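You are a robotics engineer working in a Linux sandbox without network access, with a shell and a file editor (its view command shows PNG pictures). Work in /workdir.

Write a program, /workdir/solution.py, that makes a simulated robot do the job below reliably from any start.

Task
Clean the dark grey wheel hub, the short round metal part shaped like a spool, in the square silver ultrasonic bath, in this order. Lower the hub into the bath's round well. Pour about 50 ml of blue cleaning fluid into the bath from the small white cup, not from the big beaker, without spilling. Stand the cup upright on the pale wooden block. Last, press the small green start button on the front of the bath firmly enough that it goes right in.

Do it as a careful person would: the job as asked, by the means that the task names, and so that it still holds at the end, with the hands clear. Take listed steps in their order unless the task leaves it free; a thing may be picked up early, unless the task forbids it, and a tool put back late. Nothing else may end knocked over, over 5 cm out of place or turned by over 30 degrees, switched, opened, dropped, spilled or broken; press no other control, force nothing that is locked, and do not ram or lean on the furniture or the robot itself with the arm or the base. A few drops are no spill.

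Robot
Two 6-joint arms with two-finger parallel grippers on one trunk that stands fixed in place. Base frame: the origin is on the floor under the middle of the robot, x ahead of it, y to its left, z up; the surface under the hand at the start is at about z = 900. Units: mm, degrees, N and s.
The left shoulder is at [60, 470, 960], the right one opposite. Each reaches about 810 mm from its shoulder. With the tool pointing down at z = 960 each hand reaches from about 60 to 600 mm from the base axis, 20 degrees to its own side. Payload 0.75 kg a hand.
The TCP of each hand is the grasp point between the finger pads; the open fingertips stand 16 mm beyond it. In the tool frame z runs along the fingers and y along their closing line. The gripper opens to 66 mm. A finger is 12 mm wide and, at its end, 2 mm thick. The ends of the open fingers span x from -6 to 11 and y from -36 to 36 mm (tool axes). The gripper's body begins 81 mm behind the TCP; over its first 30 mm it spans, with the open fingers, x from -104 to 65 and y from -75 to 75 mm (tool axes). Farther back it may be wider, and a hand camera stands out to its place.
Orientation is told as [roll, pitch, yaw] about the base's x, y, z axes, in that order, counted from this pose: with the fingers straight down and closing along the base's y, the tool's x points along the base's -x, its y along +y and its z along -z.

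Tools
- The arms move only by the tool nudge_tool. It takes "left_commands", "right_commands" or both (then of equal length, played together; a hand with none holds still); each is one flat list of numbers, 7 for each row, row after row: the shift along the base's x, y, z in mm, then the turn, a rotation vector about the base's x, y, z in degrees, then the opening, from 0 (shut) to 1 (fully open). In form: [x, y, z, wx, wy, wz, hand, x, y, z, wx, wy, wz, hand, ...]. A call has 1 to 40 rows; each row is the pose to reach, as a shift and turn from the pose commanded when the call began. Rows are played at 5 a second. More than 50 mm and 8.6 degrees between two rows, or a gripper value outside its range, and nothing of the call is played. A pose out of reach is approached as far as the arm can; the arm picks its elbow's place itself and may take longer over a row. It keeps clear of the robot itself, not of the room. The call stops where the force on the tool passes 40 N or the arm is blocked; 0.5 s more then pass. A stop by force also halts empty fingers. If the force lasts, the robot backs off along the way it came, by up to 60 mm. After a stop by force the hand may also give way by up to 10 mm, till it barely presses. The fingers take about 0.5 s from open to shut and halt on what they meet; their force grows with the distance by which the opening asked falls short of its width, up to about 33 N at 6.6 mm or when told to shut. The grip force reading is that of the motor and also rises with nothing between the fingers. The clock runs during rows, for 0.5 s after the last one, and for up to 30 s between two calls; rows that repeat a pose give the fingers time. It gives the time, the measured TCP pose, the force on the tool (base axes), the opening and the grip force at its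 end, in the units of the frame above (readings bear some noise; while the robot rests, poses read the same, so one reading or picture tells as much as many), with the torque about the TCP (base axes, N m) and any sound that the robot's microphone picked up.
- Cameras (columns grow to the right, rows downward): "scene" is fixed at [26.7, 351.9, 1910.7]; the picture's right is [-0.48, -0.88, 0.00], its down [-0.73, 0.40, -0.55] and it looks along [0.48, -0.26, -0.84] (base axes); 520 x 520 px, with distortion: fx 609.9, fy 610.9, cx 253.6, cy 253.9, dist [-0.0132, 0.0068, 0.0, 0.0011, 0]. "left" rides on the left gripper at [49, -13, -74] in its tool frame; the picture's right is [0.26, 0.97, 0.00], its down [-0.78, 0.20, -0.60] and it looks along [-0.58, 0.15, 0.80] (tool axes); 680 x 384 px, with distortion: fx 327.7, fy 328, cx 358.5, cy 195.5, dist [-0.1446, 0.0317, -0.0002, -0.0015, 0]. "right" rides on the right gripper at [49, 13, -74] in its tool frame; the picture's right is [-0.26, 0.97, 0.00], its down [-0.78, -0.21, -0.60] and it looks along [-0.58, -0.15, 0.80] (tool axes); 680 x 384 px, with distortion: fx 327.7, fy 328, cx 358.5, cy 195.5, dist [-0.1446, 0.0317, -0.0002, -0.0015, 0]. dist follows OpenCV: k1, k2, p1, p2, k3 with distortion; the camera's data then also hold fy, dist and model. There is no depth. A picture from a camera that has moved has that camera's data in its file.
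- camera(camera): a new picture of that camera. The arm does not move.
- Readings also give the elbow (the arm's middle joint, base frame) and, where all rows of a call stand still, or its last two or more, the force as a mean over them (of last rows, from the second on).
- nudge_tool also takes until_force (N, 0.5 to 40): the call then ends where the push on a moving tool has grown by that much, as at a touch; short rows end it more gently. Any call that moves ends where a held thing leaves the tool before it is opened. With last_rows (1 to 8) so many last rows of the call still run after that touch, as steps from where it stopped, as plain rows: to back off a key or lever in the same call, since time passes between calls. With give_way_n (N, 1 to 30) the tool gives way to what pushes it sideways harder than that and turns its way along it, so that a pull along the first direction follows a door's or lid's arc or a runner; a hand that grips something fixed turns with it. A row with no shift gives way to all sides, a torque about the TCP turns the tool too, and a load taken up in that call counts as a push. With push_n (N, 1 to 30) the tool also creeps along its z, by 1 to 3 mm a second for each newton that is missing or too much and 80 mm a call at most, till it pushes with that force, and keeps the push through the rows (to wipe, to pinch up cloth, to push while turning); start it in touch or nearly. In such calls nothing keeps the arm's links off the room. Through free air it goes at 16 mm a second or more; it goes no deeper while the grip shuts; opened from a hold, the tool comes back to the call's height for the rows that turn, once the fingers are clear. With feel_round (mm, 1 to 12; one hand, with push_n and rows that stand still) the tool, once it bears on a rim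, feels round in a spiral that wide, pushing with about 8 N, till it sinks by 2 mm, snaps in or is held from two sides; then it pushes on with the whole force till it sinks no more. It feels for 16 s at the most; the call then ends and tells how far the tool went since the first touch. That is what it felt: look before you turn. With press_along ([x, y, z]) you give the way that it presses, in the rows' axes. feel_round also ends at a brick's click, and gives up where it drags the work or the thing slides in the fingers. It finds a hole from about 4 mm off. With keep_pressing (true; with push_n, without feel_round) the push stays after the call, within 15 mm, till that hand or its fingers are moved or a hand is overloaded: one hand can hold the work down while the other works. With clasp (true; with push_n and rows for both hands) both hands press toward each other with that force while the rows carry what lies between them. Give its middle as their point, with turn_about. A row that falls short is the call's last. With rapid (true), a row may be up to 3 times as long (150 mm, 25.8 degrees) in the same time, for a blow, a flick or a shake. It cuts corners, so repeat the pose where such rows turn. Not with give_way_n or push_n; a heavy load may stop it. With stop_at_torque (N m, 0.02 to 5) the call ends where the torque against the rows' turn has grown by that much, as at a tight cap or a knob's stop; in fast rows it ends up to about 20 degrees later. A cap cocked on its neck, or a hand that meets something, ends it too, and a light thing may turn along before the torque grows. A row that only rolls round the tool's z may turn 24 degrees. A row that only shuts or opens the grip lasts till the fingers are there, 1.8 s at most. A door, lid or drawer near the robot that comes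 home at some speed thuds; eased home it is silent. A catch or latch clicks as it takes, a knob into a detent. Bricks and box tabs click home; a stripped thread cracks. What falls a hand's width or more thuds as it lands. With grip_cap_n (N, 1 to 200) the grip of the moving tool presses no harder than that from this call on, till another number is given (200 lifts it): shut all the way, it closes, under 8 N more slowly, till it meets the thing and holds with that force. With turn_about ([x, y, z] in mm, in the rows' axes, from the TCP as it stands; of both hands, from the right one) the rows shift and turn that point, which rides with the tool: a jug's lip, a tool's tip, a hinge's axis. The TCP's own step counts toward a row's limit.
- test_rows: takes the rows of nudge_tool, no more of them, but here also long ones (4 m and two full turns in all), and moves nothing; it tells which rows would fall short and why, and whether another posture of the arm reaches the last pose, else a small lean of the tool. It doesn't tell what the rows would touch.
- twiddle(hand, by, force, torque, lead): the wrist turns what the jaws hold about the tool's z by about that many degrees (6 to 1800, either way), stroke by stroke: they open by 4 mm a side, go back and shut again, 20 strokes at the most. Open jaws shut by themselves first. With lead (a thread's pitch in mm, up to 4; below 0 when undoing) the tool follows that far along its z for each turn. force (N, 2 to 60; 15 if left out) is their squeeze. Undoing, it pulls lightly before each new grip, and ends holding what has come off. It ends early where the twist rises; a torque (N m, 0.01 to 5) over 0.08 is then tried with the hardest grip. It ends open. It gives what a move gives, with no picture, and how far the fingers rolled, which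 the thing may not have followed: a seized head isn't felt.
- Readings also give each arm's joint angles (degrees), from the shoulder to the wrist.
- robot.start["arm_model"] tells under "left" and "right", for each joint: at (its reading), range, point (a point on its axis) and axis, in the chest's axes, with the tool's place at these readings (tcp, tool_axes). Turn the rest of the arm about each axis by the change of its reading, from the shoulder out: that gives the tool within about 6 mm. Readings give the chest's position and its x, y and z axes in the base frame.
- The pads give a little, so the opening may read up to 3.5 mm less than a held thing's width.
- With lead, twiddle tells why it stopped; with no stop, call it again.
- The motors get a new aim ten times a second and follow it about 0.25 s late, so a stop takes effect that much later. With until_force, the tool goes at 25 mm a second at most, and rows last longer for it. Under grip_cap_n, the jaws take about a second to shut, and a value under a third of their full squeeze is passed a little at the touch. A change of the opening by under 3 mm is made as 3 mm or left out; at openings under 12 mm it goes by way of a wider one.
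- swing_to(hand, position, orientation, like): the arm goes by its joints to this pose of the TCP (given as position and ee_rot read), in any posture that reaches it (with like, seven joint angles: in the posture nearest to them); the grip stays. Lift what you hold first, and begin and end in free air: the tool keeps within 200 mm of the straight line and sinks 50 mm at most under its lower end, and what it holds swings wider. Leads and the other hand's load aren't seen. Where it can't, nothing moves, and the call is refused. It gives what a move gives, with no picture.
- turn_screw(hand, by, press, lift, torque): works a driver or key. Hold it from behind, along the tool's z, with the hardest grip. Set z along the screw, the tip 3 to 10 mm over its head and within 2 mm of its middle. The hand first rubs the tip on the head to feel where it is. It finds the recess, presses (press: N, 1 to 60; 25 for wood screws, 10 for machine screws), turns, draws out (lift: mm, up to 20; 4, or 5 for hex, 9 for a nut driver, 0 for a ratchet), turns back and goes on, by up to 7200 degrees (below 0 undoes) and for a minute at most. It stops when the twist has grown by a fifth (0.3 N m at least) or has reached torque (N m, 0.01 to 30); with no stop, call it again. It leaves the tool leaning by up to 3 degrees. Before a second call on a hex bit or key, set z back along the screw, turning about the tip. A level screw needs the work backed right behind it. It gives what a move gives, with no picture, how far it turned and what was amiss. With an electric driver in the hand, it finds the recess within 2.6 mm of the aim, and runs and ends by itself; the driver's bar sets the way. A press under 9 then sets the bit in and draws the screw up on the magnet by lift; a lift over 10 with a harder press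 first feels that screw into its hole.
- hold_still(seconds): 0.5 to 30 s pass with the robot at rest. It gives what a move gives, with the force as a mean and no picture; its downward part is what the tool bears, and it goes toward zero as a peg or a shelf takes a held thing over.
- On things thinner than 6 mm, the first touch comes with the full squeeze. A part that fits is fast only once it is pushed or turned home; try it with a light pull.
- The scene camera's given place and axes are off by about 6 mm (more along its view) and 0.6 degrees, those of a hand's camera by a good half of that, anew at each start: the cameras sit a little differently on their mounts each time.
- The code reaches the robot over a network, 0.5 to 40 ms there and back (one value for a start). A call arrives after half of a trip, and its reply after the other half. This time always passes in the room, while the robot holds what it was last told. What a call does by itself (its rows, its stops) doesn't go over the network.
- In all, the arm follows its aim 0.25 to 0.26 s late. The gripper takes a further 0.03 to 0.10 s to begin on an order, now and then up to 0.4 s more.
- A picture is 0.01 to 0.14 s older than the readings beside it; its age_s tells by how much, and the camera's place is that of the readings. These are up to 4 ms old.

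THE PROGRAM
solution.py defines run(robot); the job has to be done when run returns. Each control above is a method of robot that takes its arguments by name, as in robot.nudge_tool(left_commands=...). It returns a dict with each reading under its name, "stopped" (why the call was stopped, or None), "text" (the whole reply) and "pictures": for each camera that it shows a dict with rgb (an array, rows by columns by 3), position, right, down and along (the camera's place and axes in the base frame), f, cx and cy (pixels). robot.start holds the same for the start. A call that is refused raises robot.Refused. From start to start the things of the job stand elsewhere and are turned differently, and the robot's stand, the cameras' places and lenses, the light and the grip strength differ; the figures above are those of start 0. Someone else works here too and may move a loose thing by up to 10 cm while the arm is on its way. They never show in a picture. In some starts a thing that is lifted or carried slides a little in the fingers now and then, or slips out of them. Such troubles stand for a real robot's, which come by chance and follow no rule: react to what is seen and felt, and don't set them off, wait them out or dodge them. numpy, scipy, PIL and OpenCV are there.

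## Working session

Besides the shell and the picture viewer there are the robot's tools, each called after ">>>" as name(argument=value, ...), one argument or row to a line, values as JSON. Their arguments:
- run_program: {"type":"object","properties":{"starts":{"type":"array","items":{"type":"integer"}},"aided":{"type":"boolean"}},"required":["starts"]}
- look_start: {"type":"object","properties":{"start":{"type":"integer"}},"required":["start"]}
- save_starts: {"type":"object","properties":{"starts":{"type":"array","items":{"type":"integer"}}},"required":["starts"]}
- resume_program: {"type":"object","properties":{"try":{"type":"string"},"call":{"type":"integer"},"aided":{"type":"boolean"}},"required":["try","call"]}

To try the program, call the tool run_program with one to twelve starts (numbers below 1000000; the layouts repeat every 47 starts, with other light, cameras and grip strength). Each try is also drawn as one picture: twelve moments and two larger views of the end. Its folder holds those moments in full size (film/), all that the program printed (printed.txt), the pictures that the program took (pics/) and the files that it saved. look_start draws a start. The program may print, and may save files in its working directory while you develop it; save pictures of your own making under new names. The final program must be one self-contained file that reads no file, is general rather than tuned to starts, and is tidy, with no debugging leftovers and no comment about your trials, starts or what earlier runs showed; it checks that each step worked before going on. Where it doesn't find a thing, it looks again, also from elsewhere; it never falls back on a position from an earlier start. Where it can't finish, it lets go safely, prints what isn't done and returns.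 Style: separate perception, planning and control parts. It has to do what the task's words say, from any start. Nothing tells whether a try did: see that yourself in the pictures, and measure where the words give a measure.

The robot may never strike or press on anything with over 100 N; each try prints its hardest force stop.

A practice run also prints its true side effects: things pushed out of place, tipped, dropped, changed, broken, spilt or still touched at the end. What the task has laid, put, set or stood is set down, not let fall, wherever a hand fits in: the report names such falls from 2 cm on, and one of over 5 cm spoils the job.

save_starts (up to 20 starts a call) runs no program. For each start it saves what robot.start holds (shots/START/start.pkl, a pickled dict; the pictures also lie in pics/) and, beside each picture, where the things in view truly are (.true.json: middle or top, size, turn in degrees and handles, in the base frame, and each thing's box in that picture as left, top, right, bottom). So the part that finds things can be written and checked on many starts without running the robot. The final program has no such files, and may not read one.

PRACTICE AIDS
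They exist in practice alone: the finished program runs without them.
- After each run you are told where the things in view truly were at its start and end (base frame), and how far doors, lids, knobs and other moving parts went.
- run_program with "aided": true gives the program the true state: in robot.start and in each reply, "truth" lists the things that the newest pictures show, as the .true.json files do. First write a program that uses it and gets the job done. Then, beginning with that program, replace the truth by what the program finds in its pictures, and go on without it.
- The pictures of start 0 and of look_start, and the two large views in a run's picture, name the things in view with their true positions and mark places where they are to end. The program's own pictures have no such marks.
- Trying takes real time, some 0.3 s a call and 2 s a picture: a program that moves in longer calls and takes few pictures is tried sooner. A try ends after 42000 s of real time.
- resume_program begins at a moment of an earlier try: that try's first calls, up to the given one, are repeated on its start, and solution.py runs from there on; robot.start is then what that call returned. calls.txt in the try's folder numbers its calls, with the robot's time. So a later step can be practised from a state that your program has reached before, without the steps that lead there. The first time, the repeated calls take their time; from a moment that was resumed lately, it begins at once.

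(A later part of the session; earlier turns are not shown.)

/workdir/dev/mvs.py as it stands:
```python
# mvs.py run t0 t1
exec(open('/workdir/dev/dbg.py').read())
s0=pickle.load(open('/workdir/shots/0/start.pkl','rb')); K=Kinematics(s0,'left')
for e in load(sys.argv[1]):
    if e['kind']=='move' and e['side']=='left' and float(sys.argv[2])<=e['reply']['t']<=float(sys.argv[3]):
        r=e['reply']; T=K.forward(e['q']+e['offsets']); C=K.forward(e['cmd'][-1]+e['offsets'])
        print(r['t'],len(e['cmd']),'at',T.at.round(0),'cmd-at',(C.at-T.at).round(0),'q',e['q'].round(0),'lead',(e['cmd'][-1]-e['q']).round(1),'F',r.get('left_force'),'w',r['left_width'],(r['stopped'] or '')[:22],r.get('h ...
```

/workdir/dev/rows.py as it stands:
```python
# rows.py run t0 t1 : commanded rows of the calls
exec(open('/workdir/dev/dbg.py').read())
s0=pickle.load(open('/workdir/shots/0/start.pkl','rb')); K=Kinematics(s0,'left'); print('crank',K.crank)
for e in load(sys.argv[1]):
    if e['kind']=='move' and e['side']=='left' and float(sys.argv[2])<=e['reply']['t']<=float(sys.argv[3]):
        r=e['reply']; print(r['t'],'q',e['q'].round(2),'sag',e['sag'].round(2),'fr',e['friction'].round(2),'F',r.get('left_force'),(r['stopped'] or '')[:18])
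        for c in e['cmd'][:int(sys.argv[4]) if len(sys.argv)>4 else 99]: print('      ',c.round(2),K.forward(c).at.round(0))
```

>>> run_program(
  starts=[0,1,4,5,6,7],
  aided=true,
)

```text
start 0: the program ran to its end; ended at 122 s after 76 calls; force stops 0; side effects: none; picture: runs/018_start0/film.png
truly, at the start (base frame, mm): wheel hub with a proud bearing middle [323.0, 132.0, 922.0], turned -153.0 degrees; ultrasonic bath middle [727.0, 265.0, 970.0], turned -111.0 degrees; degreaser cup middle [503.0, 85.0, 935.0], turned 18.0 degrees; pine offcut middle [335.0, -29.0, 917.0], turned 12.0 degrees; ultrasonic bath start button middle [605.0, 242.0, 935.0], slid to -0.0 (shut 0.0, open 4.0); tarnished brass strip middle [329.0, -415.0, 906.0], turned 90.0 degrees; beaker of cleaning fluid middle [468.0, 430.0, 965.0], turned 90.0 degrees; oily rag middle [370.0, 344.0, 902.0], its own corners [[425.0, 317.0, 901.0], [423.0, 317.0, 903.0], [315.0, 319.0, 903.0], [316.0, 319.0, 901.0]], 72% lying open; greasy sprocket middle [360.0, -650.0, 901.0], turned 90.0 degrees; red charger lead middle [451.0, 615.0, 908.0]; red charger clip middle [488.0, 660.0, 946.0], turned 90.0 degrees; rusty steel bar middle [388.0, -200.0, 906.0], turned -90.0 degrees; black charger clip middle [488.0, 740.0, 946.0], turned 90.0 degrees; hub bearing middle [323.0, 132.0, 950.0], slid to 0.0 (shut 0.0, open 9.0); black charger lead middle [451.0, 785.0, 908.0]; car charger dial middle [647.0, 658.0, 975.0], turned to 0.0 degrees (shut 0.0, open 140.0)
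truly, at the end (base frame, mm): wheel hub with a proud bearing middle [730.0, 297.0, 996.0], turned -93.0 degrees; ultrasonic bath middle [730.0, 264.0, 970.0], turned -110.0 degrees; degreaser cup middle [334.0, -32.0, 969.0], turned 3.0 degrees; pine offcut middle [335.0, -29.0, 917.0], turned 12.0 degrees; ultrasonic bath start button middle [608.0, 238.0, 935.0], slid to -0.0 (shut 0.0, open 4.0); beaker of cleaning fluid middle [468.0, 430.0, 965.0], turned 90.0 degrees; hub bearing middle [730.0, 297.0, 1024.0], slid to 0.0 (shut 0.0, open 9.0); oily rag middle [370.0, 344.0, 902.0], its own corners [[425.0, 317.0, 901.0], [423.0, 317.0, 903.0], [315.0, 319.0, 903.0], [316.0, 319.0, 901.0]], 72% lying open; tarnished brass strip middle [329.0, -415.0, 906.0], turned 90.0 degrees; rusty steel bar middle [388.0, -200.0, 906.0], turned -90.0 degrees; ultrasonic bath cord middle [875.0, 216.0, 938.0]; ultrasonic bath plug middle [887.0, 200.0, 1080.0], turned -90.0 degrees; red charger lead middle [451.0, 615.0, 908.0]; bench polisher switch middle [615.0, -200.0, 934.0], turned to -14.0 degrees (shut -14.0, open 14.0); car charger dial middle [647.0, 658.0, 975.0], turned to 0.0 degrees (shut 0.0, open 140.0); wire wheel and mop middle [688.0, -200.0, 1030.0], turned to 0.0 degrees (shut 0.0, open 360.0)
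truly, parts that move: ultrasonic bath start button slides from 0 (shut) to 4 (open) mm: -0 at the start, -0 to 4 on the way, -0 at the end; hub bearing slides from 0 (shut) to 9 (open) mm: 0 at the start, 0 to 0 on the way, 0 at the end; car charger dial turns from 0 (shut) to 140 (open) degrees: 0 at the start, 0 to 0 on the way, 0 at the end; earth strips drawer slides from 0 (shut) to 115 (open) mm: 0 at the start, 0 to 0 on the way, 0 at the end; bell strips drawer slides from 0 (shut) to 115 (open) mm: 0 at the start, 0 to 0 on the way, 0 at the end; speaker strips drawer slides from 0 (shut) to 115 (open) mm: 0 at the start, 0 to 0 on the way, 0 at the end; speaker relays drawer slides from 0 (shut) to 115 (open) mm: 0 at the start, 0 to 0 on the way, 0 at the end; earth relays drawer slides from 0 (shut) to 115 (open) mm: 0 at the start, 0 to 0 on the way, 0 at the end
POUR t 105.0 V 93.2 last 63.0
LEFT 86.8 poured 6.4 t 111.1
PRESS 7.0 [ 5.   0.6 -3.5] ['click'] [-23.0, 11.6, 0.3] t 120.2
DONE t 121.7

start 1: the program ran to its end; ended at 128 s after 85 calls; force stops 1, the hardest at 40 N; side effects: none; picture: runs/018_start1/film.png
truly, at the start (base frame, mm): wheel hub with a proud bearing middle [276.0, 215.0, 922.0], turned 82.0 degrees; ultrasonic bath middle [581.0, 247.0, 970.0], turned -91.0 degrees; degreaser cup middle [373.0, 142.0, 935.0], turned -171.0 degrees; pine offcut middle [477.0, -117.0, 917.0], turned 79.0 degrees; ultrasonic bath start button middle [474.0, 183.0, 935.0], slid to -0.0 (shut 0.0, open 4.0); beaker of cleaning fluid middle [418.0, 380.0, 965.0], turned 90.0 degrees; tarnished brass strip middle [279.0, -465.0, 906.0], turned 90.0 degrees; red charger lead middle [401.0, 565.0, 908.0]; red charger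 clip middle [438.0, 610.0, 946.0], turned 90.0 degrees; oily rag middle [320.0, 294.0, 902.0], its own corners [[375.0, 267.0, 901.0], [373.0, 267.0, 903.0], [265.0, 269.0, 903.0], [266.0, 269.0, 901.0]], 72% lying open; hub bearing middle [276.0, 215.0, 950.0], slid to 0.0 (shut 0.0, open 9.0); rusty steel bar middle [338.0, -250.0, 906.0], turned -90.0 degrees; greasy sprocket middle [310.0, -700.0, 901.0], turned 90.0 degrees; car charger dial middle [597.0, 608.0, 975.0], turned to 0.0 degrees (shut 0.0, open 140.0); black charger lead middle [401.0, 735.0, 908.0]; bench polisher switch middle [565.0, -250.0, 934.0], turned to -14.0 degrees (shut -14.0, open 14.0)
truly, at the end (base frame, mm): wheel hub with a proud bearing middle [568.0, 218.0, 996.0], turned 88.0 degrees; ultrasonic bath middle [581.0, 247.0, 970.0], turned -90.0 degrees; degreaser cup middle [485.0, -112.0, 969.0], turned 168.0 degrees; pine offcut middle [477.0, -117.0, 917.0], turned 79.0 degrees; ultrasonic bath start button middle [475.0, 183.0, 935.0], slid to -0.0 (shut 0.0, open 4.0); oily rag middle [320.0, 294.0, 902.0], its own corners [[375.0, 267.0, 901.0], [373.0, 267.0, 903.0], [265.0, 269.0, 903.0], [266.0, 269.0, 901.0]], 72% lying open; hub bearing middle [568.0, 218.0, 1024.0], slid to 0.0 (shut 0.0, open 9.0); beaker of cleaning fluid middle [418.0, 380.0, 965.0], turned 90.0 degrees; tarnished brass strip middle [279.0, -465.0, 906.0], turned 90.0 degrees; rusty steel bar middle [338.0, -250.0, 906.0], turned -90.0 degrees; bench polisher switch middle [565.0, -250.0, 934.0], turned to -14.0 degrees (shut -14.0, open 14.0); wire wheel and mop middle [638.0, -250.0, 1030.0], turned to 0.0 degrees (shut 0.0, open 360.0); ultrasonic bath cord middle [776.0, 198.0, 940.0]; red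 charger lead middle [401.0, 565.0, 908.0]; greasy sprocket middle [310.0, -700.0, 901.0], turned 90.0 degrees; ultrasonic bath plug middle [837.0, 150.0, 1080.0], turned -90.0 degrees
truly, parts that move: ultrasonic bath start button slides from 0 (shut) to 4 (open) mm: -0 at the start, -0 to 4 on the way, -0 at the end; hub bearing slides from 0 (shut) to 9 (open) mm: 0 at the start, 0 to 0 on the way, 0 at the end; car charger dial turns from 0 (shut) to 140 (open) degrees: 0 at the start, 0 to 0 on the way, 0 at the end; bench polisher switch turns from -14 (shut) to 14 (open) degrees: -14 at the start, -14 to -14 on the way, -14 at the end; wire wheel and mop turns from 0 (shut) to 360 (open) degrees: 0 at the start, 0 to 0 on the way, 0 at the end; bell strips drawer slides from 0 (shut) to 115 (open) mm: 0 at the start, 0 to 0 on the way, 0 at the end; earth strips drawer slides from 0 (shut) to 115 (open) mm: 0 at the start, 0 to 0 on the way, 0 at the end; earth relays drawer slides from 0 (shut) to 115 (open) mm: 0 at the start, 0 to 0 on the way, 0 at the end
POUR t 88.4 V 81.7 last 67.7
LEFT 83.1 poured -1.4 t 93.2
PRESS 7.0 [ 1.4 -3.9 -3.2] ['click'] [-19.8, 12.4, 0.9] t 126.8
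DONE t 128.3

start 4: the program ran to its end; ended at 171 s after 127 calls; force stops 0; side effects: none; picture: runs/018_start4/film.png
truly, at the start (base frame, mm): wheel hub with a proud bearing middle [272.0, 101.0, 922.0], turned 65.0 degrees; ultrasonic bath middle [616.0, 150.0, 970.0], turned -90.0 degrees; degreaser cup middle [461.0, -15.0, 935.0], turned -42.0 degrees; pine offcut middle [476.0, -155.0, 917.0], turned 36.0 degrees; ultrasonic bath start button middle [510.0, 85.0, 935.0], slid to -0.0 (shut 0.0, open 4.0); tarnished brass strip middle [279.0, -515.0, 906.0], turned 90.0 degrees; red charger clip middle [438.0, 560.0, 946.0], turned 90.0 degrees; beaker of cleaning fluid middle [418.0, 330.0, 965.0], turned 90.0 degrees; red charger lead middle [401.0, 515.0, 908.0]; black charger clip middle [438.0, 640.0, 946.0], turned 90.0 degrees; rusty steel bar middle [338.0, -300.0, 906.0], turned -90.0 degrees; oily rag middle [320.0, 244.0, 902.0], its own corners [[375.0, 217.0, 901.0], [373.0, 217.0, 903.0], [265.0, 219.0, 903.0], [266.0, 219.0, 901.0]], 72% lying open; black charger lead middle [401.0, 685.0, 908.0]; car charger dial middle [597.0, 558.0, 975.0], turned to 0.0 degrees (shut 0.0, open 140.0); greasy sprocket middle [310.0, -750.0, 901.0], turned 90.0 degrees; bench polisher switch middle [565.0, -300.0, 934.0], turned to -14.0 degrees (shut -14.0, open 14.0)
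truly, at the end (base frame, mm): wheel hub with a proud bearing middle [598.0, 115.0, 996.0], turned 91.0 degrees; ultrasonic bath middle [616.0, 150.0, 970.0], turned -90.0 degrees; degreaser cup middle [468.0, -147.0, 969.0], turned -68.0 degrees; pine offcut middle [476.0, -155.0, 917.0], turned 36.0 degrees; ultrasonic bath start button middle [510.0, 85.0, 935.0], slid to -0.0 (shut 0.0, open 4.0); hub bearing middle [598.0, 115.0, 1024.0], slid to 0.0 (shut 0.0, open 9.0); oily rag middle [320.0, 244.0, 902.0], its own corners [[375.0, 217.0, 901.0], [373.0, 217.0, 903.0], [265.0, 219.0, 903.0], [266.0, 219.0, 901.0]], 72% lying open; beaker of cleaning fluid middle [418.0, 330.0, 965.0], turned 90.0 degrees; rusty steel bar middle [338.0, -300.0, 906.0], turned -90.0 degrees; tarnished brass strip middle [279.0, -515.0, 906.0], turned 90.0 degrees; bench polisher switch middle [565.0, -300.0, 934.0], turned to -14.0 degrees (shut -14.0, open 14.0); wire wheel and mop middle [638.0, -300.0, 1030.0], turned to 0.0 degrees (shut 0.0, open 360.0); ultrasonic bath cord middle [798.0, 124.0, 938.0]; ultrasonic bath plug middle [837.0, 100.0, 1080.0], turned -90.0 degrees; red charger lead middle [401.0, 515.0, 908.0]
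truly, parts that move: ultrasonic bath start button slides from 0 (shut) to 4 (open) mm: -0 at the start, -0 to 4 on the way, -0 at the end; car charger dial turns from 0 (shut) to 140 (open) degrees: 0 at the start, 0 to 0 on the way, 0 at the end; bench polisher switch turns from -14 (shut) to 14 (open) degrees: -14 at the start, -14 to -14 on the way, -14 at the end; wire wheel and mop turns from 0 (shut) to 360 (open) degrees: 0 at the start, 0 to 0 on the way, 0 at the end; hub bearing slides from 0 (shut) to 9 (open) mm: 0 at the start, 0 to 0 on the way, 0 at the end; earth strips drawer slides from 0 (shut) to 115 (open) mm: 0 at the start, 0 to 0 on the way, 0 at the end; speaker relays drawer slides from 0 (shut) to 115 (open) mm: 0 at the start, 0 to 0 on the way, 0 at the end; speaker strips drawer slides from 0 (shut) to 115 (open) mm: 0 at the start, 0 to 0 on the way, 0 at the end
SETBACK 99.5 there is no way to reach the block and the button
POUR t 155.6 V 75.9 last 70.4
LEFT 76.2 poured -0.4 t 160.1
PRESS 7.0 [ 1.3 -4.5 -2.2] ['click'] [-14.7, 13.1, 1.2] t 169.8
DONE t 171.3

start 5: the program ran to its end; ended at 102 s after 74 calls; force stops 0; side effects: none; picture: runs/018_start5/film.png
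truly, at the start (base frame, mm): wheel hub with a proud bearing middle [313.0, 223.0, 922.0], turned -1.0 degrees; ultrasonic bath middle [616.0, 200.0, 970.0], turned -90.0 degrees; degreaser cup middle [415.0, 65.0, 935.0], turned -111.0 degrees; pine offcut middle [311.0, -48.0, 917.0], turned -8.0 degrees; ultrasonic bath start button middle [510.0, 135.0, 935.0], slid to -0.0 (shut 0.0, open 4.0); beaker of cleaning fluid middle [418.0, 380.0, 965.0], turned 90.0 degrees; tarnished brass strip middle [279.0, -465.0, 906.0], turned 90.0 degrees; red charger lead middle [401.0, 565.0, 908.0]; red charger clip middle [438.0, 610.0, 946.0], turned 90.0 degrees; oily rag middle [320.0, 294.0, 902.0], its own corners [[375.0, 267.0, 901.0], [373.0, 267.0, 903.0], [265.0, 269.0, 903.0], [266.0, 269.0, 901.0]], 72% lying open; hub bearing middle [313.0, 223.0, 950.0], slid to 0.0 (shut 0.0, open 9.0); rusty steel bar middle [338.0, -250.0, 906.0], turned -90.0 degrees; greasy sprocket middle [310.0, -700.0, 901.0], turned 90.0 degrees; car charger dial middle [597.0, 608.0, 975.0], turned to 0.0 degrees (shut 0.0, open 140.0); black charger lead middle [401.0, 735.0, 908.0]; bench polisher switch middle [565.0, -250.0, 934.0], turned to -14.0 degrees (shut -14.0, open 14.0)
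truly, at the end (base frame, mm): wheel hub with a proud bearing middle [600.0, 170.0, 996.0], turned 0.0 degrees; ultrasonic bath middle [616.0, 200.0, 970.0], turned -90.0 degrees; degreaser cup middle [312.0, -45.0, 969.0], turned -116.0 degrees; pine offcut middle [311.0, -48.0, 917.0], turned -8.0 degrees; ultrasonic bath start button middle [510.0, 135.0, 935.0], slid to -0.0 (shut 0.0, open 4.0); hub bearing middle [600.0, 170.0, 1024.0], slid to 0.0 (shut 0.0, open 9.0); oily rag middle [320.0, 294.0, 902.0], its own corners [[375.0, 267.0, 901.0], [373.0, 267.0, 903.0], [265.0, 269.0, 903.0], [266.0, 269.0, 901.0]], 72% lying open; beaker of cleaning fluid middle [418.0, 380.0, 965.0], turned 90.0 degrees; tarnished brass strip middle [279.0, -465.0, 906.0], turned 90.0 degrees; rusty steel bar middle [338.0, -250.0, 906.0], turned -90.0 degrees; ultrasonic bath cord middle [798.0, 174.0, 938.0]; bench polisher switch middle [565.0, -250.0, 934.0], turned to -14.0 degrees (shut -14.0, open 14.0); wire wheel and mop middle [638.0, -250.0, 1030.0], turned to 0.0 degrees (shut 0.0, open 360.0); ultrasonic bath plug middle [837.0, 150.0, 1080.0], turned -90.0 degrees; greasy sprocket middle [310.0, -700.0, 901.0], turned 90.0 degrees; red charger lead middle [401.0, 565.0, 908.0]
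truly, parts that move: ultrasonic bath start button slides from 0 (shut) to 4 (open) mm: -0 at the start, -0 to 4 on the way, -0 at the end; hub bearing slides from 0 (shut) to 9 (open) mm: 0 at the start, 0 to 0 on the way, 0 at the end; car charger dial turns from 0 (shut) to 140 (open) degrees: 0 at the start, 0 to 0 on the way, 0 at the end; bench polisher switch turns from -14 (shut) to 14 (open) degrees: -14 at the start, -14 to -14 on the way, -14 at the end; wire wheel and mop turns from 0 (shut) to 360 (open) degrees: 0 at the start, 0 to 0 on the way, 0 at the end; earth strips drawer slides from 0 (shut) to 115 (open) mm: 0 at the start, 0 to 0 on the way, 0 at the end; speaker strips drawer slides from 0 (shut) to 115 (open) mm: 0 at the start, 0 to 0 on the way, 0 at the end; speaker relays drawer slides from 0 (shut) to 115 (open) mm: 0 at the start, 0 to 0 on the way, 0 at the end
POUR t 86.3 V 83.1 last 67.1
LEFT 86.0 poured -3.0 t 90.4
PRESS 7.0 [ 1.7 -3.6 -4.6] ['click'] [-16.8, 11.6, 2.4] t 100.2
DONE t 101.8

start 6: the program ran to its end; ended at 140 s after 86 calls; force stops 1, the hardest at 41 N; side effects: none; picture: runs/018_start6/film.png
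truly, at the start (base frame, mm): wheel hub with a proud bearing middle [251.0, 119.0, 922.0], turned 112.0 degrees; ultrasonic bath middle [627.0, 48.0, 970.0], turned -103.0 degrees; degreaser cup middle [415.0, -11.0, 935.0], turned -160.0 degrees; pine offcut middle [446.0, -209.0, 917.0], turned -92.0 degrees; ultrasonic bath start button middle [509.0, 8.0, 935.0], slid to -0.0 (shut 0.0, open 4.0); red charger clip middle [438.0, 510.0, 946.0], turned 90.0 degrees; red charger lead middle [401.0, 465.0, 908.0]; tarnished brass strip middle [279.0, -565.0, 906.0], turned 90.0 degrees; black charger clip middle [438.0, 590.0, 946.0], turned 90.0 degrees; rusty steel bar middle [338.0, -350.0, 906.0], turned -90.0 degrees; beaker of cleaning fluid middle [418.0, 280.0, 965.0], turned 90.0 degrees; black charger lead middle [401.0, 635.0, 908.0]; car charger dial middle [597.0, 508.0, 975.0], turned to 0.0 degrees (shut 0.0, open 140.0); bench polisher switch middle [565.0, -350.0, 934.0], turned to -14.0 degrees (shut -14.0, open 14.0); oily rag middle [320.0, 194.0, 902.0], its own corners [[375.0, 167.0, 901.0], [373.0, 167.0, 903.0], [265.0, 169.0, 903.0], [266.0, 169.0, 901.0]], 72% lying open; wire wheel and mop middle [638.0, -350.0, 1030.0], turned to 0.0 degrees (shut 0.0, open 360.0)
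truly, at the end (base frame, mm): wheel hub with a proud bearing middle [631.0, 82.0, 996.0], turned 138.0 degrees; ultrasonic bath middle [628.0, 47.0, 970.0], turned -102.0 degrees; degreaser cup middle [440.0, -175.0, 969.0], turned -156.0 degrees; pine offcut middle [446.0, -209.0, 917.0], turned -92.0 degrees; ultrasonic bath start button middle [510.0, 7.0, 935.0], slid to -0.0 (shut 0.0, open 4.0); hub bearing middle [631.0, 82.0, 1024.0], slid to 0.0 (shut 0.0, open 9.0); oily rag middle [320.0, 194.0, 902.0], its own corners [[375.0, 167.0, 901.0], [373.0, 167.0, 903.0], [265.0, 169.0, 903.0], [266.0, 169.0, 901.0]], 72% lying open; beaker of cleaning fluid middle [418.0, 280.0, 965.0], turned 90.0 degrees; wire wheel and mop middle [638.0, -350.0, 1030.0], turned to 0.0 degrees (shut 0.0, open 360.0); rusty steel bar middle [338.0, -350.0, 906.0], turned -90.0 degrees; bench polisher switch middle [565.0, -350.0, 934.0], turned to -14.0 degrees (shut -14.0, open 14.0); ultrasonic bath cord middle [804.0, 31.0, 941.0]; tarnished brass strip middle [279.0, -565.0, 906.0], turned 90.0 degrees; 6 mm drills box middle [725.0, -455.0, 1398.0], turned -97.0 degrees; 5 mm drills box middle [731.0, -357.0, 1398.0], turned -92.0 degrees; ultrasonic bath plug middle [837.0, 50.0, 1080.0], turned -90.0 degrees
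truly, parts that move: ultrasonic bath start button slides from 0 (shut) to 4 (open) mm: -0 at the start, -0 to 4 on the way, -0 at the end; car charger dial turns from 0 (shut) to 140 (open) degrees: 0 at the start, 0 to 0 on the way, 0 at the end; bench polisher switch turns from -14 (shut) to 14 (open) degrees: -14 at the start, -14 to -14 on the way, -14 at the end; wire wheel and mop turns from 0 (shut) to 360 (open) degrees: 0 at the start, 0 to 0 on the way, 0 at the end; hub bearing slides from 0 (shut) to 9 (open) mm: 0 at the start, 0 to 0 on the way, 0 at the end; earth strips drawer slides from 0 (shut) to 115 (open) mm: 0 at the start, 0 to 0 on the way, 0 at the end; speaker relays drawer slides from 0 (shut) to 115 (open) mm: 0 at the start, 0 to 0 on the way, 0 at the end; speaker strips drawer slides from 0 (shut) to 115 (open) mm: 0 at the start, 0 to 0 on the way, 0 at the end
POUR t 107.7 V 60.1 last 79.7
LEFT 63.0 poured -2.9 t 126.1
PRESS 7.0 [ 3.5 -3.4 -1.8] ['click'] [-18.9, 21.0, 1.4] t 138.2
DONE t 139.7

start 7: the program ran to its end; ended at 147 s after 110 calls; force stops 0; side effects: none; picture: runs/018_start7/film.png
truly, at the start (base frame, mm): wheel hub with a proud bearing middle [309.0, 169.0, 922.0], turned 3.0 degrees; ultrasonic bath middle [646.0, 183.0, 970.0], turned -92.0 degrees; degreaser cup middle [311.0, 75.0, 935.0], turned 72.0 degrees; pine offcut middle [451.0, -65.0, 917.0], turned -84.0 degrees; ultrasonic bath start button middle [537.0, 122.0, 935.0], slid to -0.0 (shut 0.0, open 4.0); beaker of cleaning fluid middle [418.0, 380.0, 965.0], turned 90.0 degrees; tarnished brass strip middle [279.0, -465.0, 906.0], turned 90.0 degrees; red charger lead middle [401.0, 565.0, 908.0]; red charger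 clip middle [438.0, 610.0, 946.0], turned 90.0 degrees; oily rag middle [320.0, 294.0, 902.0], its own corners [[375.0, 267.0, 901.0], [373.0, 267.0, 903.0], [265.0, 269.0, 903.0], [266.0, 269.0, 901.0]], 72% lying open; rusty steel bar middle [338.0, -250.0, 906.0], turned -90.0 degrees; greasy sprocket middle [310.0, -700.0, 901.0], turned 90.0 degrees; hub bearing middle [309.0, 169.0, 950.0], slid to 0.0 (shut 0.0, open 9.0); car charger dial middle [597.0, 608.0, 975.0], turned to 0.0 degrees (shut 0.0, open 140.0); black charger lead middle [401.0, 735.0, 908.0]; bench polisher switch middle [565.0, -250.0, 934.0], turned to -14.0 degrees (shut -14.0, open 14.0)
truly, at the end (base frame, mm): wheel hub with a proud bearing middle [670.0, 213.0, 996.0], turned 45.0 degrees; ultrasonic bath middle [646.0, 183.0, 970.0], turned -92.0 degrees; degreaser cup middle [452.0, -66.0, 969.0], turned 90.0 degrees; pine offcut middle [451.0, -65.0, 917.0], turned -84.0 degrees; ultrasonic bath start button middle [538.0, 122.0, 935.0], slid to -0.0 (shut 0.0, open 4.0); hub bearing middle [670.0, 213.0, 1024.0], slid to 0.0 (shut 0.0, open 9.0); oily rag middle [320.0, 294.0, 902.0], its own corners [[375.0, 267.0, 901.0], [373.0, 267.0, 903.0], [265.0, 269.0, 903.0], [266.0, 269.0, 901.0]], 72% lying open; beaker of cleaning fluid middle [418.0, 380.0, 965.0], turned 90.0 degrees; tarnished brass strip middle [279.0, -465.0, 906.0], turned 90.0 degrees; rusty steel bar middle [338.0, -250.0, 906.0], turned -90.0 degrees; ultrasonic bath cord middle [817.0, 161.0, 939.0]; bench polisher switch middle [565.0, -250.0, 934.0], turned to -14.0 degrees (shut -14.0, open 14.0); wire wheel and mop middle [638.0, -250.0, 1030.0], turned to 0.0 degrees (shut 0.0, open 360.0); ultrasonic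 bath plug middle [837.0, 150.0, 1080.0], turned -90.0 degrees; greasy sprocket middle [310.0, -700.0, 901.0], turned 90.0 degrees; red charger lead middle [401.0, 565.0, 908.0]
truly, parts that move: ultrasonic bath start button slides from 0 (shut) to 4 (open) mm: -0 at the start, -0 to 4 on the way, -0 at the end; hub bearing slides from 0 (shut) to 9 (open) mm: 0 at the start, 0 to 0 on the way, 0 at the end; car charger dial turns from 0 (shut) to 140 (open) degrees: 0 at the start, 0 to 0 on the way, 0 at the end; bench polisher switch turns from -14 (shut) to 14 (open) degrees: -14 at the start, -14 to -14 on the way, -14 at the end; wire wheel and mop turns from 0 (shut) to 360 (open) degrees: 0 at the start, 0 to 0 on the way, 0 at the end; earth strips drawer slides from 0 (shut) to 115 (open) mm: 0 at the start, 0 to 0 on the way, 0 at the end; bell strips drawer slides from 0 (shut) to 115 (open) mm: 0 at the start, 0 to 0 on the way, 0 at the end; speaker relays drawer slides from 0 (shut) to 115 (open) mm: 0 at the start, 0 to 0 on the way, 0 at the end
SETBACK 30.4 the hub sits badly in the fingers
POUR t 131.9 V 90.5 last 64.0
LEFT 86.2 poured 4.3 t 135.9
PRESS 7.0 [ 1.9 -1.2 -9.4] ['click'] [-18.6, 13.4, 1.9] t 145.2
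DONE t 146.7
```

```bash
cd /workdir; for s in 0 1 4 5 6 7; do echo "== $s"; grep -E "fluid|off |pinch|borne|!!|SETB" runs/018_start$s/out.txt | grep -v offsets | sed -e 's/the force on the tool passed.*//' -e 's/  */ /g' | cut -c1-110 | tr '\n' ';' | cut -c1-2300; echo; done
```

```text
== 0
 off [ 1.1 -1.2 0.9] pinch 8.78048780487805; grip [-1.7 3.7 63.7] tilt 40.4 width 31.2 t 28.6 pinch 8.78048780487805; grip [-1.9 4.2 64.4] tilt 41.7 width 30.8 t 37.4 pinch 7.804878048780488;borne True [ 2. -2.1 1.7]; grip [-2.2 4.7 64.3] tilt 42.9 width 30.8 t 41.8 pinch 7.804878048780488; fluid 88.2 5.2 0.008; fluid 89.0 7.7 0.029; fluid 81.3 3.4 0.004; off [-5.1 -0.6 2.7]; fluid 87.1 6.3 0.013; off [ 1.2 2. -4.2]; fluid 87.6 5.9 0.011; off [0.7 0.9 0.5]; grip [ 1.4 6.8 27.1] tilt 43.9 width 58.0 t 87.9 pinch 0.0; grip [ 1.4 6.8 27.1] tilt 44.0 width 58.0 t 87.9 pinch 0.0; fluid 88.8 tilt 8.0 cup lean 4.0 0.006 ('true', 1); grip [ 1.9 7. 27.6] tilt 43.3 width 58.0 t 99.5 pinch 0.0; fluid 90.4 tilt 10.4 cup lean 10.0 0.0 ('true', 6); grip [ 1.2 6.9 27.2] tilt 43.8 width 58.0 t 105.0 pinch 0.0; fluid 93.2 tilt 26.7 cup lean 25.4 0.001 ('true', 25); grip [ 1.2 7.2 25.6] tilt 41.9 width 57.6 t 111.1 pinch 0.0; fluid 86.8 tilt 12.5 cup lean 6.9 0.01 ('true', 3);borne True [ 1.6 -2.9 9.1] 113.0;The hub is in the bath, the fluid poured, the cup on the block and the bath started.;

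== 1
 off [-0.8 0.5 0.5] pinch 8.536585365853659; grip [-1. 1.1 63.6] tilt 26.0 width 31.3 t 28.1 pinch 8.292682926829269; grip [-1.1 1.2 64.1] tilt 26.0 width 31.1 t 32.0 pinch 7.804878048780488;borne True [-0.2 -0.2 0.6]; grip [-1.2 1.6 63.8] tilt 27.1 width 31.1 t 35.4 pinch 8.048780487804878; fluid 82.3 6.2 0.017; fluid 85.5 10.3 0.019; fluid 77.9 2.7 0.001; off [-3.6 0.4 2.9]; fluid 81.0 2.4 0.0; off [ 2.6 0.1 -2.3]; fluid 82.2 1.8 0.0; off [ 1.4 0.5 -0.5]; grip [-3.7 6.4 28. ] tilt 44.8 width 58.1 t 76.8 pinch 0.0; grip [-3.7 6.3 28. ] tilt 44.8 width 58.1 t 76.8 pinch 0.0; fluid 85.0 tilt 7.8 cup lean 2.9 0.005 ('true', 0); grip [-3.7 6.3 27.8] tilt 46.1 width 58.1 t 83.6 pinch 0.0; fluid 86.7 tilt 2.7 cup lean 2.8 0.003 ('true', 3); grip [-3.4 6.4 27.9] tilt 46.2 width 58.1 t 88.4 pinch 0.0; fluid 81.7 tilt 27.2 cup lean 28.7 0.003 ('true', 32); grip [-4.1 6.4 26.3] tilt 42.1 width 57.8 t 93.2 pinch 0.0; fluid 83.1 tilt 9.0 cup lean 7.3 0.001 ('true', 7);borne True [ 0.8 -5. 19.7] 96.9; !! 101.2 {'stopped': 'stopped in row 18 (left hand): ; fluid 43.1 0.0 0.0;The hub is in the bath, the fluid poured, the cup on the block and the bath started.;

== 4
 off [-0.2 -0.6 0.5] pinch 8.536585365853659; grip [-1.1 1.9 63.6] tilt 31.1 width 30.8 t 30.3 pinch 8.78048780487805; grip [-1.3 2.2 63.5] tilt 31.1 width 30.8 t 37.3 pinch 8.536585365853659;borne True [ 1.4 -4. 1.7]; grip [-1.5 2.7 63.5] tilt 33.1 width 30.8 t 41.4 pinch 8.536585365853659; fluid 77.3 10.5 0.031; fluid 79.0 5.6 0.01; fluid 74.0 3.3 0.003; off [-2.2 0.8 0.1]; fluid 76.9 3.1 0.0; off [ 0.4 0.3 -0.1]; fluid 77.9 1.7 0.0; off [ 1.6 0.9 -0.7]; grip [-4.3 6. 28.4] tilt 46.0 width 58.5 t 89.2 pinch 0.0; grip [-4.2 6. 28.4] tilt 46.3 width 58.5 t 89.2 pinch 0.0; fluid 79.6 tilt 2.6 cup lean 0.3 0.003 ('true',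 1); grip [-2.8 3.4 38.8] tilt 24.5 width 59.3 t 95.5 pinch 10.0; fluid 77.4 tilt 27.2 cup lean 21.3 0.003 ('true', 20); grip [-2.8 2.5 37.9] tilt 25.6 width 59.3 t 99.5 pinch 10.0; fluid 94.5 tilt 25.2 cup lean 13.4 0.03 ('true', 15);SETBACK 99.5 there is no way to reach the block and the button; fluid 76.8 4.4 0.005; fluid 77.3 5.7 0.007; fluid 75.1 2.9 0.003; off [ 2.2 0.9 -1.1]; fluid 76.6 3.1 0.0; off [ 0.1 -0. -1. ]; fluid 77.7 2.3 0.001; off [-0.7 0.3 -0.2]; grip [-4.9 6.8 27.6] tilt 45.4 width 57.8 t 144.5 pinch 0.0; grip [-4.9 6.8 27.6] tilt 45.3 width 57.8 t 144.5 pinch 0.0; fluid 79.9 tilt 6.5 cup lean 1.5 0.007 ('true', 0); grip [-5. 6.8 27.4] tilt 46.4 width 57.8 t 151.0 pinch 0.0; fluid 83.0 tilt 7.4 cup lean 1.1 0.007 ('true', 3); grip [-4.6 7.6 27.9] tilt 45.7 width 57.8 t 155.6 pinch 0.0; fluid 75.9 tilt 29.7 cup lean 32.2 0.002 ('true', 35); grip [-4.8 7. 27.5] tilt 45.3 width 57.8 t 160.1 pinch 0.0; fluid 76.2 tilt 8.8 cup lean 8.1 0.006 ('true', 7);borne True [ 0.7 -0.7 2.3] 161.7;The hub is in the bath, the fluid poured, the cup on the block and the bath started.;

== 5
 off [ 0.1 -0.3 0.8] pinch 8.536585365853659; grip [-0.2 0.1 63.9] tilt 26.1 width 31.3 t 29.4 pinch 8.78048780487805; grip [-0.7 0.6 65.5] tilt 27.9 width 31.1 t 34.9 pinch 7.073170731707316;borne True [0.8 0.2 0.5]; grip [-0.8 0.8 65.3] tilt 29.1 width 31.1 t 39.5 pinch 7.317073170731707; fluid 86.0 10.0 0.046; fluid 85.0 8.8 0.018; fluid 85.5 2.0 0.0; off [-1.6 3.2 0. ]; fluid 87.6 1.3 0.0; off [-1. -0.7 -0. ]; fluid 87.5 2.9 0.0; off [-2.6 -0.3 0.9]; grip [-6.2 5.4 24.4] tilt 44.6 width 57.8 t 75.7 pinch 0.0; grip [-6.2 5.5 24.4] tilt 44.7 width 57.8 t 75.7 pinch 0.0; fluid 89.5 tilt 7.9 cup lean 2.1 0.001 ('true', 0); grip [-6.4 5.3 24. ] tilt 45.6 width 57.8 t 82.3 pinch 0.0; fluid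 90.5 tilt 1.5 cup lean 2.2 0.0 ('true', 3); grip [-6.1 5.3 22.6] tilt 43.4 width 57.2 t 86.3 pinch 0.0; fluid 83.1 tilt 27.8 cup lean 29.1 0.003 ('true', 29); grip [-6.4 5.4 21.4] tilt 39.5 width 57.1 t 90.4 pinch 0.0; fluid 86.0 tilt 8.2 cup lean 6.3 0.0 ('true', 5);borne True [2.2 1.2 5. ] 92.0;The hub is in the bath, the fluid poured, the cup on the block and the bath started.;

== 6
 off [0.1 0.8 0.9] pinch 8.048780487804878; grip [-1.8 3.1 63.9] tilt 35.7 width 31.4 t 29.5 pinch 8.292682926829269; grip [-1.9 3.6 63.7] tilt 35.9 width 31.0 t 37.6 pinch 8.048780487804878;borne True [-0.7 -3.4 -0.3]; grip [-2.6 4.7 63.6] tilt 40.2 width 31.0 t 42.0 pinch 7.804878048780488; fluid 66.8 4.1 0.015; fluid 66.7 7.6 0.029; fluid 74.1 3.1 0.002; off [-1.9 0.4 -4. ]; fluid 66.2 2.5 0.002; off [-0.3 -0.1 3.3]; fluid 65.9 3.3 0.008; off [-3.8 -0.2 0.8]; grip [ 7.1 7.9 22.8] tilt 43.8 width 58.2 t 90.3 pinch 0.0; grip [ 7.1 7.9 22.8] tilt 43.8 width 58.2 t 90.3 pinch 0.0; fluid 65.7 tilt 3.8 cup lean 0.3 0.006 ('true', 0); grip [ 8.1 7.7 23.6] tilt 43.1 width 58.2 t 102.7 pinch 0.0; fluid 69.6 tilt 13.1 cup lean 12.4 0.002 ('true', 10); grip [ 7. 8.4 22.8] tilt 43.4 width 58.2 t 107.7 pinch 0.0; fluid 60.1 tilt 35.9 cup lean 35.9 0.003 ('true', 35); !! 110.0 {'stopped': 'stopped in row 9 (left hand): ; grip [ 7.1 8.3 22.8] tilt 43.6 width 58.2 t 126.1 pinch 0.0; fluid 63.0 tilt 11.0 cup lean 10.2 0.01 ('true', 8);borne True [ 1.9 -0.1 -0.6] 128.5;The hub is in the bath, the fluid poured, the cup on the block and the bath started.;

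== 7
 off [ 1.7 -1.5 0.6] pinch 9.02439024390244; grip [ 0.7 -4.1 64.1] tilt 29.1 width 29.2 t 30.4 pinch 4.146341463414634;SETBACK 30.4 the hub sits badly in the fingers; off [0.9 0.5 0.8] pinch 9.02439024390244; grip [-0.2 1.3 64. ] tilt 30.8 width 29.2 t 56.7 pinch 8.78048780487805; grip [-0.3 1.5 63.7] tilt 30.8 width 29.2 t 64.7 pinch 9.02439024390244;borne True [ 4.5 -3.7 1.4]; grip [-0.3 2. 63.8] tilt 32.1 width 29.2 t 69.6 pinch 8.78048780487805; fluid 89.9 4.5 0.007; fluid 88.3 5.6 0.017; fluid 85.3 3.5 0.004; off [-3.6 1.2 0.9]; fluid 89.8 3.5 0.003; off [ 3.3 0.3 -1.8]; fluid 88.3 5.5 0.049; off [ 0.3 0.3 -0.7]; grip [ 7.4 -4.2 27.7] tilt 44.6 width 58.2 t 117.5 pinch 0.0; grip [ 7.4 -4.2 27.7] tilt 44.6 width 58.2 t 117.5 pinch 0.0; fluid 88.7 tilt 7.7 cup lean 0.6 0.039 ('true', 0); grip [ 7.5 -4.7 28.2] tilt 43.9 width 58.2 t 126.5 pinch 0.0; fluid 93.7 tilt 8.2 cup lean 3.2 0.006 ('true', 1); grip [ 7.5 -4.2 27.8] tilt 44.4 width 58.2 t 131.9 pinch 0.0; fluid 90.5 tilt 25.7 cup lean 25.5 0.005 ('true', 25); grip [ 7.4 -4. 27.5] tilt 44.8 width 58.2 t 135.9 pinch 0.0; fluid 86.2 tilt 13.8 cup lean 7.6 0.046 ('true', 2);borne True [ 1.3 -2. 4.1] 137.5;The hub is in the bath, the fluid poured, the cup on the block and the bath started.;
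```

```bash
cd /workdir && python3 dev/mvs.py 18.1 88 130 | cut -c1-200; grep -A30 "^LEFT" runs/018_start1/out.txt | cut -c1-170; python3 dev/mvs.py 18.6 107 140 | cut -c1-200
```

```text
88.4 2 at [ 606.  218. 1082.] cmd-at [-4.  2. 30.] q [-25.  16.  81.   4.  29. 137.] lead [-0.1 -2.6 -0.1  0.4 -0.7 -0.6] F [22.5, -11.3, 3.7] w 58.1  
93.2 20 at [ 474. -100. 1000.] cmd-at [-2.  2. 17.] q [-59.  50.  35.  23.  52. 144.] lead [-0.1 -2.5  2.3  0.6 -1.5 -1.1] F [-17.9, 30.4, -6.2] w 57.8  
96.9 14 at [ 473. -102.  979.] cmd-at [ 0.  2. 11.] q [-59.  56.  26.  19.  59. 147.] lead [ 0.  -2.4  3.1  0.7 -1.9 -1.1] F [-12.2, 19.5, -3.1] w 57.8  
101.2 37 at [ 403.  -31. 1092.] cmd-at [  6. 207. -98.] q [-60.  36.  36.  15.  80. 138.] lead [   2.7  -32.4   81.6   59.4  -34.1 -244.8] F [3.2, -6.1, 8.9] w 65.9 stopped in row 18 (lef 
102.0 1 at [ 403.  -32. 1100.] cmd-at [-4.  5. 35.] q [-60.  35.  36.  15.  79. 137.] lead [-0.1 -2.8 -0.8  0.1 -0.3 -0.2] F [7.2, -10.8, -0.2] w 65.9  
107.1 23 at [ 409.  -48. 1088.] cmd-at [-3.  5. 26.] q [-60.  41.  27.  14.  81. 145.] lead [ 0.  -2.3 -0.1 -0.  -0.   0.1] F [-7.4, 14.6, -12.9] w 65.9  
112.0 22 at [ 413.  -62. 1055.] cmd-at [1. 1. 8.] q [-60.  46.  24.  13.  81. 150.] lead [ 0.2  0.2 -1.7 -0.1  0.7  0.5] F [4.0, -8.4, 8.6] w 65.9  
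119.7 35 at [ 405.  -26. 1066.] cmd-at [-0.  2.  3.] q [-56.  29.  54.   2.  65.  -1.] lead [ 0.1 -0.9  1.1 -0.1 -0.9 -0.2] F [2.5, -4.0, 8.6] w 65.9  
125.0 23 at [408. 182. 976.] cmd-at [-3.  0. -2.] q [ -57.    5.  118.   73.   46. -106.] lead [-0.3 -0.2  0.6  0.3 -0.  -0.3] F [0.5, -2.3, 7.1] w 65.9  
126.8 6 at [461. 177. 943.] cmd-at [7. 1. 8.] q [ -51.   14.  112.   78.   40. -107.] lead [ 0.6 -0.1 -0.8  1.1  0.2 -0.5] F [-19.8, 12.4, 0.9] w 0.0  click
128.3 5 at [412. 182. 971.] cmd-at [-1.  2. 17.] q [ -57.    7.  117.   73.   46. -105.] lead [ 0.  -2.3  0.1 -0.1  0.2  0.3] F [10.1, -13.2, -4.1] w 0.0  
LEFT 83.1 poured -1.4 t 93.2
 p30 right block check at [ 476.2 -117.7  899.6] lean 0.1 sup 0.73 view 0.88 true [477.0, -117.0, 917.0] err [-1. -1. -0.]
 p30 right block search at [ 476.1 -117.8  899.7] lean 0.1 sup 0.72 view 0.88 true [477.0, -117.0, 917.0] err [-1. -1. -0.]
borne True [ 0.8 -5.  19.7] 96.9
  !! 101.2 {'stopped': 'stopped in row 18 (left hand): the force on the tool passed its limit at 40 N (the readings are from after the stop); the commanded pose is now th
 p31 right cup stands at [ 486.  -103.8  954.5] lean 0.3 sup 0.29 view 1.00 true [485.0, -112.0, 969.0] err [ 1.  8. 21.]
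 p32 left cup  at [ 483.8 -113.6  934.1] lean 0.5 sup 0.96 view 1.00 true [485.0, -112.0, 969.0] err [-1. -2.  0.]
  fluid 43.1 0.0 0.0
     offsets [-0.  -0.   0.1 -0.8 -0.4 -0.4] now [ 483.3 -111.7  933.3] 0.2 doubt [ 0.5  0.6  0.4  0.4  0.4 20. ]
 p33 left bath  at [584.7 246.1 900.2] lean 1.5 sup 0.93 view 0.83 true [581.0, 247.0, 970.0] err [ 4. -1.  0.]
     offsets [ 0.   0.   0.2 -0.2 -0.1 -0.5] now [586.  247.2 902.2] 1.0 doubt [1.1 0.9 1.3 0.2 0.8 0.6]
PRESS 7.0 [ 1.4 -3.9 -3.2] ['click'] [-19.8, 12.4, 0.9] t 126.8
The hub is in the bath, the fluid poured, the cup on the block and the bath started.
DONE t 128.3
107.7 5 at [ 651.   50. 1090.] cmd-at [-3.  3. 26.] q [ -38.   49.   27.   14.   44. -154.] lead [ 0.1 -1.6 -0.8 -0.1  0.1  0.4] F [-8.3, 8.7, -5.7] w 58.2  
110.0 33 at [ 641.   56. 1114.] cmd-at [-218. -226.  -93.] q [ -38.   45.   28.   13.   46. -144.] lead [-19.6  11.5  -7.1 -26.    1.9 -16.5] F [-10.3, 7.7, -3.2] w 58.2 stopped in row 9 (left 
110.8 1 at [ 640.   54. 1115.] cmd-at [-5.  6. 36.] q [ -38.   46.   28.   12.   46. -143.] lead [ 0.  -2.7 -0.2  0.5 -0.3 -0.3] F [3.2, -2.4, -4.2] w 58.2  
118.6 36 at [ 377.  -84. 1094.] cmd-at [ 0. -4. 14.] q [ -57.   25.   63.  -16.   39. -156.] lead [-0.2  0.  -1.9 -0.1  0.1 -0. ] F [-12.8, 19.2, -7.5] w 58.2  
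126.1 35 at [ 423. -169. 1007.] cmd-at [ 0. -1. 14.] q [ -58.   57.   22.  -13.   48. -161.] lead [-0.  -0.4 -1.  -0.2 -0.3  0. ] F [-9.3, 15.4, -1.2] w 58.2  
128.5 8 at [ 427. -171.  956.] cmd-at [-1. -1.  5.] q [ -57.   61.   23.  -12.   47. -163.] lead [-0.1 -0.5  0.4 -0.  -0.6 -0.2] F [-15.5, 25.8, -0.5] w 58.2  
136.1 34 at [437.  15. 972.] cmd-at [ 1. -2.  5.] q [-63.  28.  85.  65.  43. -88.] lead [-0.1 -0.2 -0.5  0.1  0.1 -0. ] F [1.1, -4.5, 4.1] w 65.9  
138.2 7 at [486.  -2. 943.] cmd-at [ 9.  1. 13.] q [-59.  37.  74.  62.  41. -83.] lead [ 0.7 -0.3 -1.4  0.3 -0.1  0.3] F [-18.9, 21.0, 1.4] w 0.0  click
139.7 5 at [442.  11. 972.] cmd-at [-2.  1. 27.] q [-62.  29.  82.  63.  44. -86.] lead [-0.2 -2.8  0.3  0.4  0.2 -0.3] F [11.6, -18.5, -3.0] w 0.0  
```

```bash
cd /workdir && python3 dev/rows.py 18.1 93 102 22 | cut -c1-170 | sed 's/  */ /g'; python3 dev/rows.py 18.6 109 110.5 14 | cut -c1-170| sed 's/  */ /g'
```

```text
crank 11.221929538577225
93.2 q [-58.9 49.9 35.1 23.4 52. 143.9] sag [-0.18 -1.77 -0.65 0.25 -0.47 -0.49] fr [0.12 0.82 0.59 0.11 0.27 0.09] F [-17.9, 30.4, -6.2] 
 [-25.48 14.13 79.95 4.65 28.83 136.51] [ 603. 220. 1106.]
 [-25.48 14.13 79.95 4.65 28.83 129.96] [ 603. 220. 1106.]
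 [-25.48 14.13 79.95 4.65 28.83 123.49] [ 603. 220. 1106.]
 [-25.48 14.13 79.95 4.65 28.83 123.49] [ 603. 220. 1106.]
 [-25.48 14.13 79.95 4.65 28.83 123.49] [ 603. 220. 1106.]
 [-25.48 14.13 79.95 4.65 28.83 123.49] [ 603. 220. 1106.]
 [-25.48 12.95 75.63 4.13 33.19 137.06] [ 601. 221. 1141.]
 [-28.12 15.22 74.33 6.27 34.66 136.74] [ 596. 197. 1124.]
 [-32.09 16.24 72.26 9.05 37.01 136.93] [ 581. 165. 1124.]
 [-38.24 17.93 68.93 12.91 40.71 137.5 ] [ 555. 117. 1125.]
 [-46.28 20.37 64.36 17.3 45.63 139.08] [ 513. 58. 1125.]
 [-54.98 23.3 59.05 21.49 51.03 141.64] [ 459. -1. 1125.]
 [-59.89 28.71 53.81 24.07 52.68 142.94] [ 434. -45. 1105.]
 [-59.3 37.34 47.27 24.43 50.07 142.13] [ 456. -73. 1063.]
 [-59.18 39.19 40.92 22.75 54.7 144.68] [ 458. -74. 1078.]
 [-59.12 38.12 36.65 21.66 58.64 146.66] [ 455. -67. 1112.]
 [-59.12 38.12 36.65 21.66 58.64 146.66] [ 455. -67. 1112.]
 [-59.07 43.27 37.42 22.85 54.29 144.72] [ 466. -85. 1057.]
 [-59.01 47.35 37.42 24.01 50.51 142.77] [ 474. -97. 1018.]
 [-59.01 47.35 37.42 24.01 50.51 142.77] [ 474. -97. 1018.]
96.9 q [-58.6 55.6 25.9 19.2 59.2 147.4] sag [-0.23 -3.37 -0.65 0.49 -1.22 -1.04] fr [0.12 0.82 0.59 0.11 0.27 0.09] F [-12.2, 19.5, -3.1] 
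 [-59.01 46.28 31.55 23.1 53.18 144.08] [ 474. -97. 1069.]
 [-59.01 46.28 31.55 23.1 53.18 144.08] [ 474. -97. 1069.]
 [-59.01 46.28 31.55 23.1 53.18 144.08] [ 474. -97. 1069.]
 [-58.92 48.66 32.32 22.47 53.65 144.35] [ 475. -99. 1032.]
 [-58.82 50. 32.32 21.87 53.98 144.58] [ 475. -99. 1014.]
 [-58.82 50. 32.32 21.87 53.98 144.58] [ 475. -99. 1014.]
 [-58.82 50. 32.32 21.87 53.98 144.58] [ 475. -99. 1014.]
 [-58.82 48.93 28.21 21.08 57.09 146.02] [ 473. -96. 1050.]
 [-58.82 48.93 28.21 21.08 57.09 146.02] [ 473. -96. 1050.]
 [-58.82 48.93 28.21 21.08 57.09 146.02] [ 473. -96. 1050.]
 [-58.75 50.88 28.98 20.73 57.23 146.12] [ 474. -98. 1020.]
 [-58.65 52.3 28.98 20.21 57.33 146.26] [ 474. -98. 1002.]
 [-58.58 53.2 28.98 19.89 57.33 146.34] [475. -99. 990.]
 [-58.58 53.2 28.98 19.89 57.33 146.34] [475. -99. 990.]
101.2 q [-60.1 35.9 35.8 14.9 79.7 137.9] sag [-0.23 -3.37 -0.65 0.49 -1.22 -1.04] fr [0.12 0.82 0.59 0.11 0.27 0.09] F [3.2, -6.1, 8.9] stopped in row 18 
 [-58.83 52.23 25.25 19.69 57.98 146.36] [ 474. -103. 1029.]
 [-58.83 52.23 25.25 19.69 57.98 146.36] [ 474. -103. 1029.]
 [-59.24 49.31 25.07 18.07 62.8 147.5 ] [ 460. -94. 1053.]
 [-59.53 47.47 25.07 16.6 67.38 148.34] [ 447. -84. 1063.]
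 [-59.53 47.47 25.07 16.6 67.38 148.34] [ 447. -84. 1063.]
 [-59.53 47.47 25.07 16.6 67.38 148.34] [ 447. -84. 1063.]
 [-59.7 46.5 27.01 15.8 69.07 148.42] [ 440. -79. 1056.]
 [-60.03 45.02 23.95 13.72 76.56 149.5 ] [ 422. -66. 1078.]
 [-60.18 44.69 21.95 12.59 81.25 150.07] [ 412. -58. 1085.]
 [-60.24 41.86 22.37 12.55 84.04 150.61] [ 404. -45. 1108.]
 [-60.32 36.23 22.37 12.86 89.55 151.15] [ 388. -16. 1157.]
 [-60.06 33.41 22.37 13.16 92.26 150.01] [ 382. 2. 1181.]
 [-60.06 33.41 22.37 13.16 92.26 150.01] [ 382. 2. 1181.]
 [-59.96 34.48 29.22 13.94 85.67 144.27] [ 396. -14. 1140.]
 [-59.86 34.48 35.31 14.88 79.65 138.34] [ 405. -24. 1111.]
 [-59.86 34.48 35.31 14.88 79.65 138.34] [ 405. -24. 1111.]
 [-59.77 30.41 34.54 15.57 83. 134.61] [ 397. -3. 1153.]
 [-59.67 27.4 34.54 16.28 85.79 130.95] [ 390. 16. 1178.]
 [-59.67 27.4 34.54 16.28 85.79 130.95] [ 390. 16. 1178.]
 [-59.63 28.47 37.98 16.72 82.61 128.08] [ 397. 7. 1151.]
 [-59.58 28.47 41.17 17.28 79.48 124.61] [ 402. 3. 1136.]
 [-59.51 28.47 45.33 18.11 75.44 119.99] [ 408. -2. 1116.]
102.0 q [-60.2 35.3 35.9 15.3 78.8 137.1] sag [-0.23 -3.37 -0.65 0.49 -1.22 -1.04] fr [0.12 0.82 0.59 0.11 0.27 0.09] F [7.2, -10.8, -0.2] 
 [-60.33 32.53 35.15 15.39 78.48 136.86] [ 401. -24. 1135.]
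crank 11.221929538577225
110.0 q [ -37.9 45.3 28.5 13.2 46.1 -144.1] sag [ 0.04 -2.46 -0.69 -0.22 -0.06 0.51] fr [0.16 0.89 0.45 0.1 0.16 0.09] F [-10.3, 7.7, -3.2] stopped in row 9 (
 [ -37.86 46.24 26.11 13.88 44.44 -153.39] [ 650. 54. 1129.]
 [ -37.86 46.24 26.11 13.88 44.44 -148.8 ] [ 650. 54. 1129.]
 [ -37.86 46.24 26.11 13.88 44.44 -144.3 ] [ 650. 54. 1129.]
 [ -37.86 46.24 26.11 13.88 44.44 -144.3 ] [ 650. 54. 1129.]
 [ -37.86 46.24 26.11 13.88 44.44 -144.3 ] [ 650. 54. 1129.]
 [ -37.86 46.24 26.11 13.88 44.44 -144.3 ] [ 650. 54. 1129.]
 [ -38.04 40.74 25.97 12.71 49.07 -143.18] [ 628. 68. 1183.]
 [ -38.07 36.13 25.97 11.87 53.56 -142.27] [ 607. 84. 1224.]
 [ -38.07 36.13 25.97 11.87 53.56 -142.27] [ 607. 84. 1224.]
 [ -38.08 37.29 31.62 12.95 48.3 -144.11] [ 620. 73. 1182.]
 [ -38.12 37.29 42.51 15.83 37.76 -148.61] [ 632. 64. 1128.]
 [ -38.3 26.28 59.27 18.74 31.17 -154.98] [ 601. 85. 1141.]
 [ -38.52 17.81 71.94 21.37 27.26 -161.01] [ 571. 106. 1144.]
 [ -38.66 13.58 77.84 22.71 25.76 -164.16] [ 554. 117. 1145.]
```

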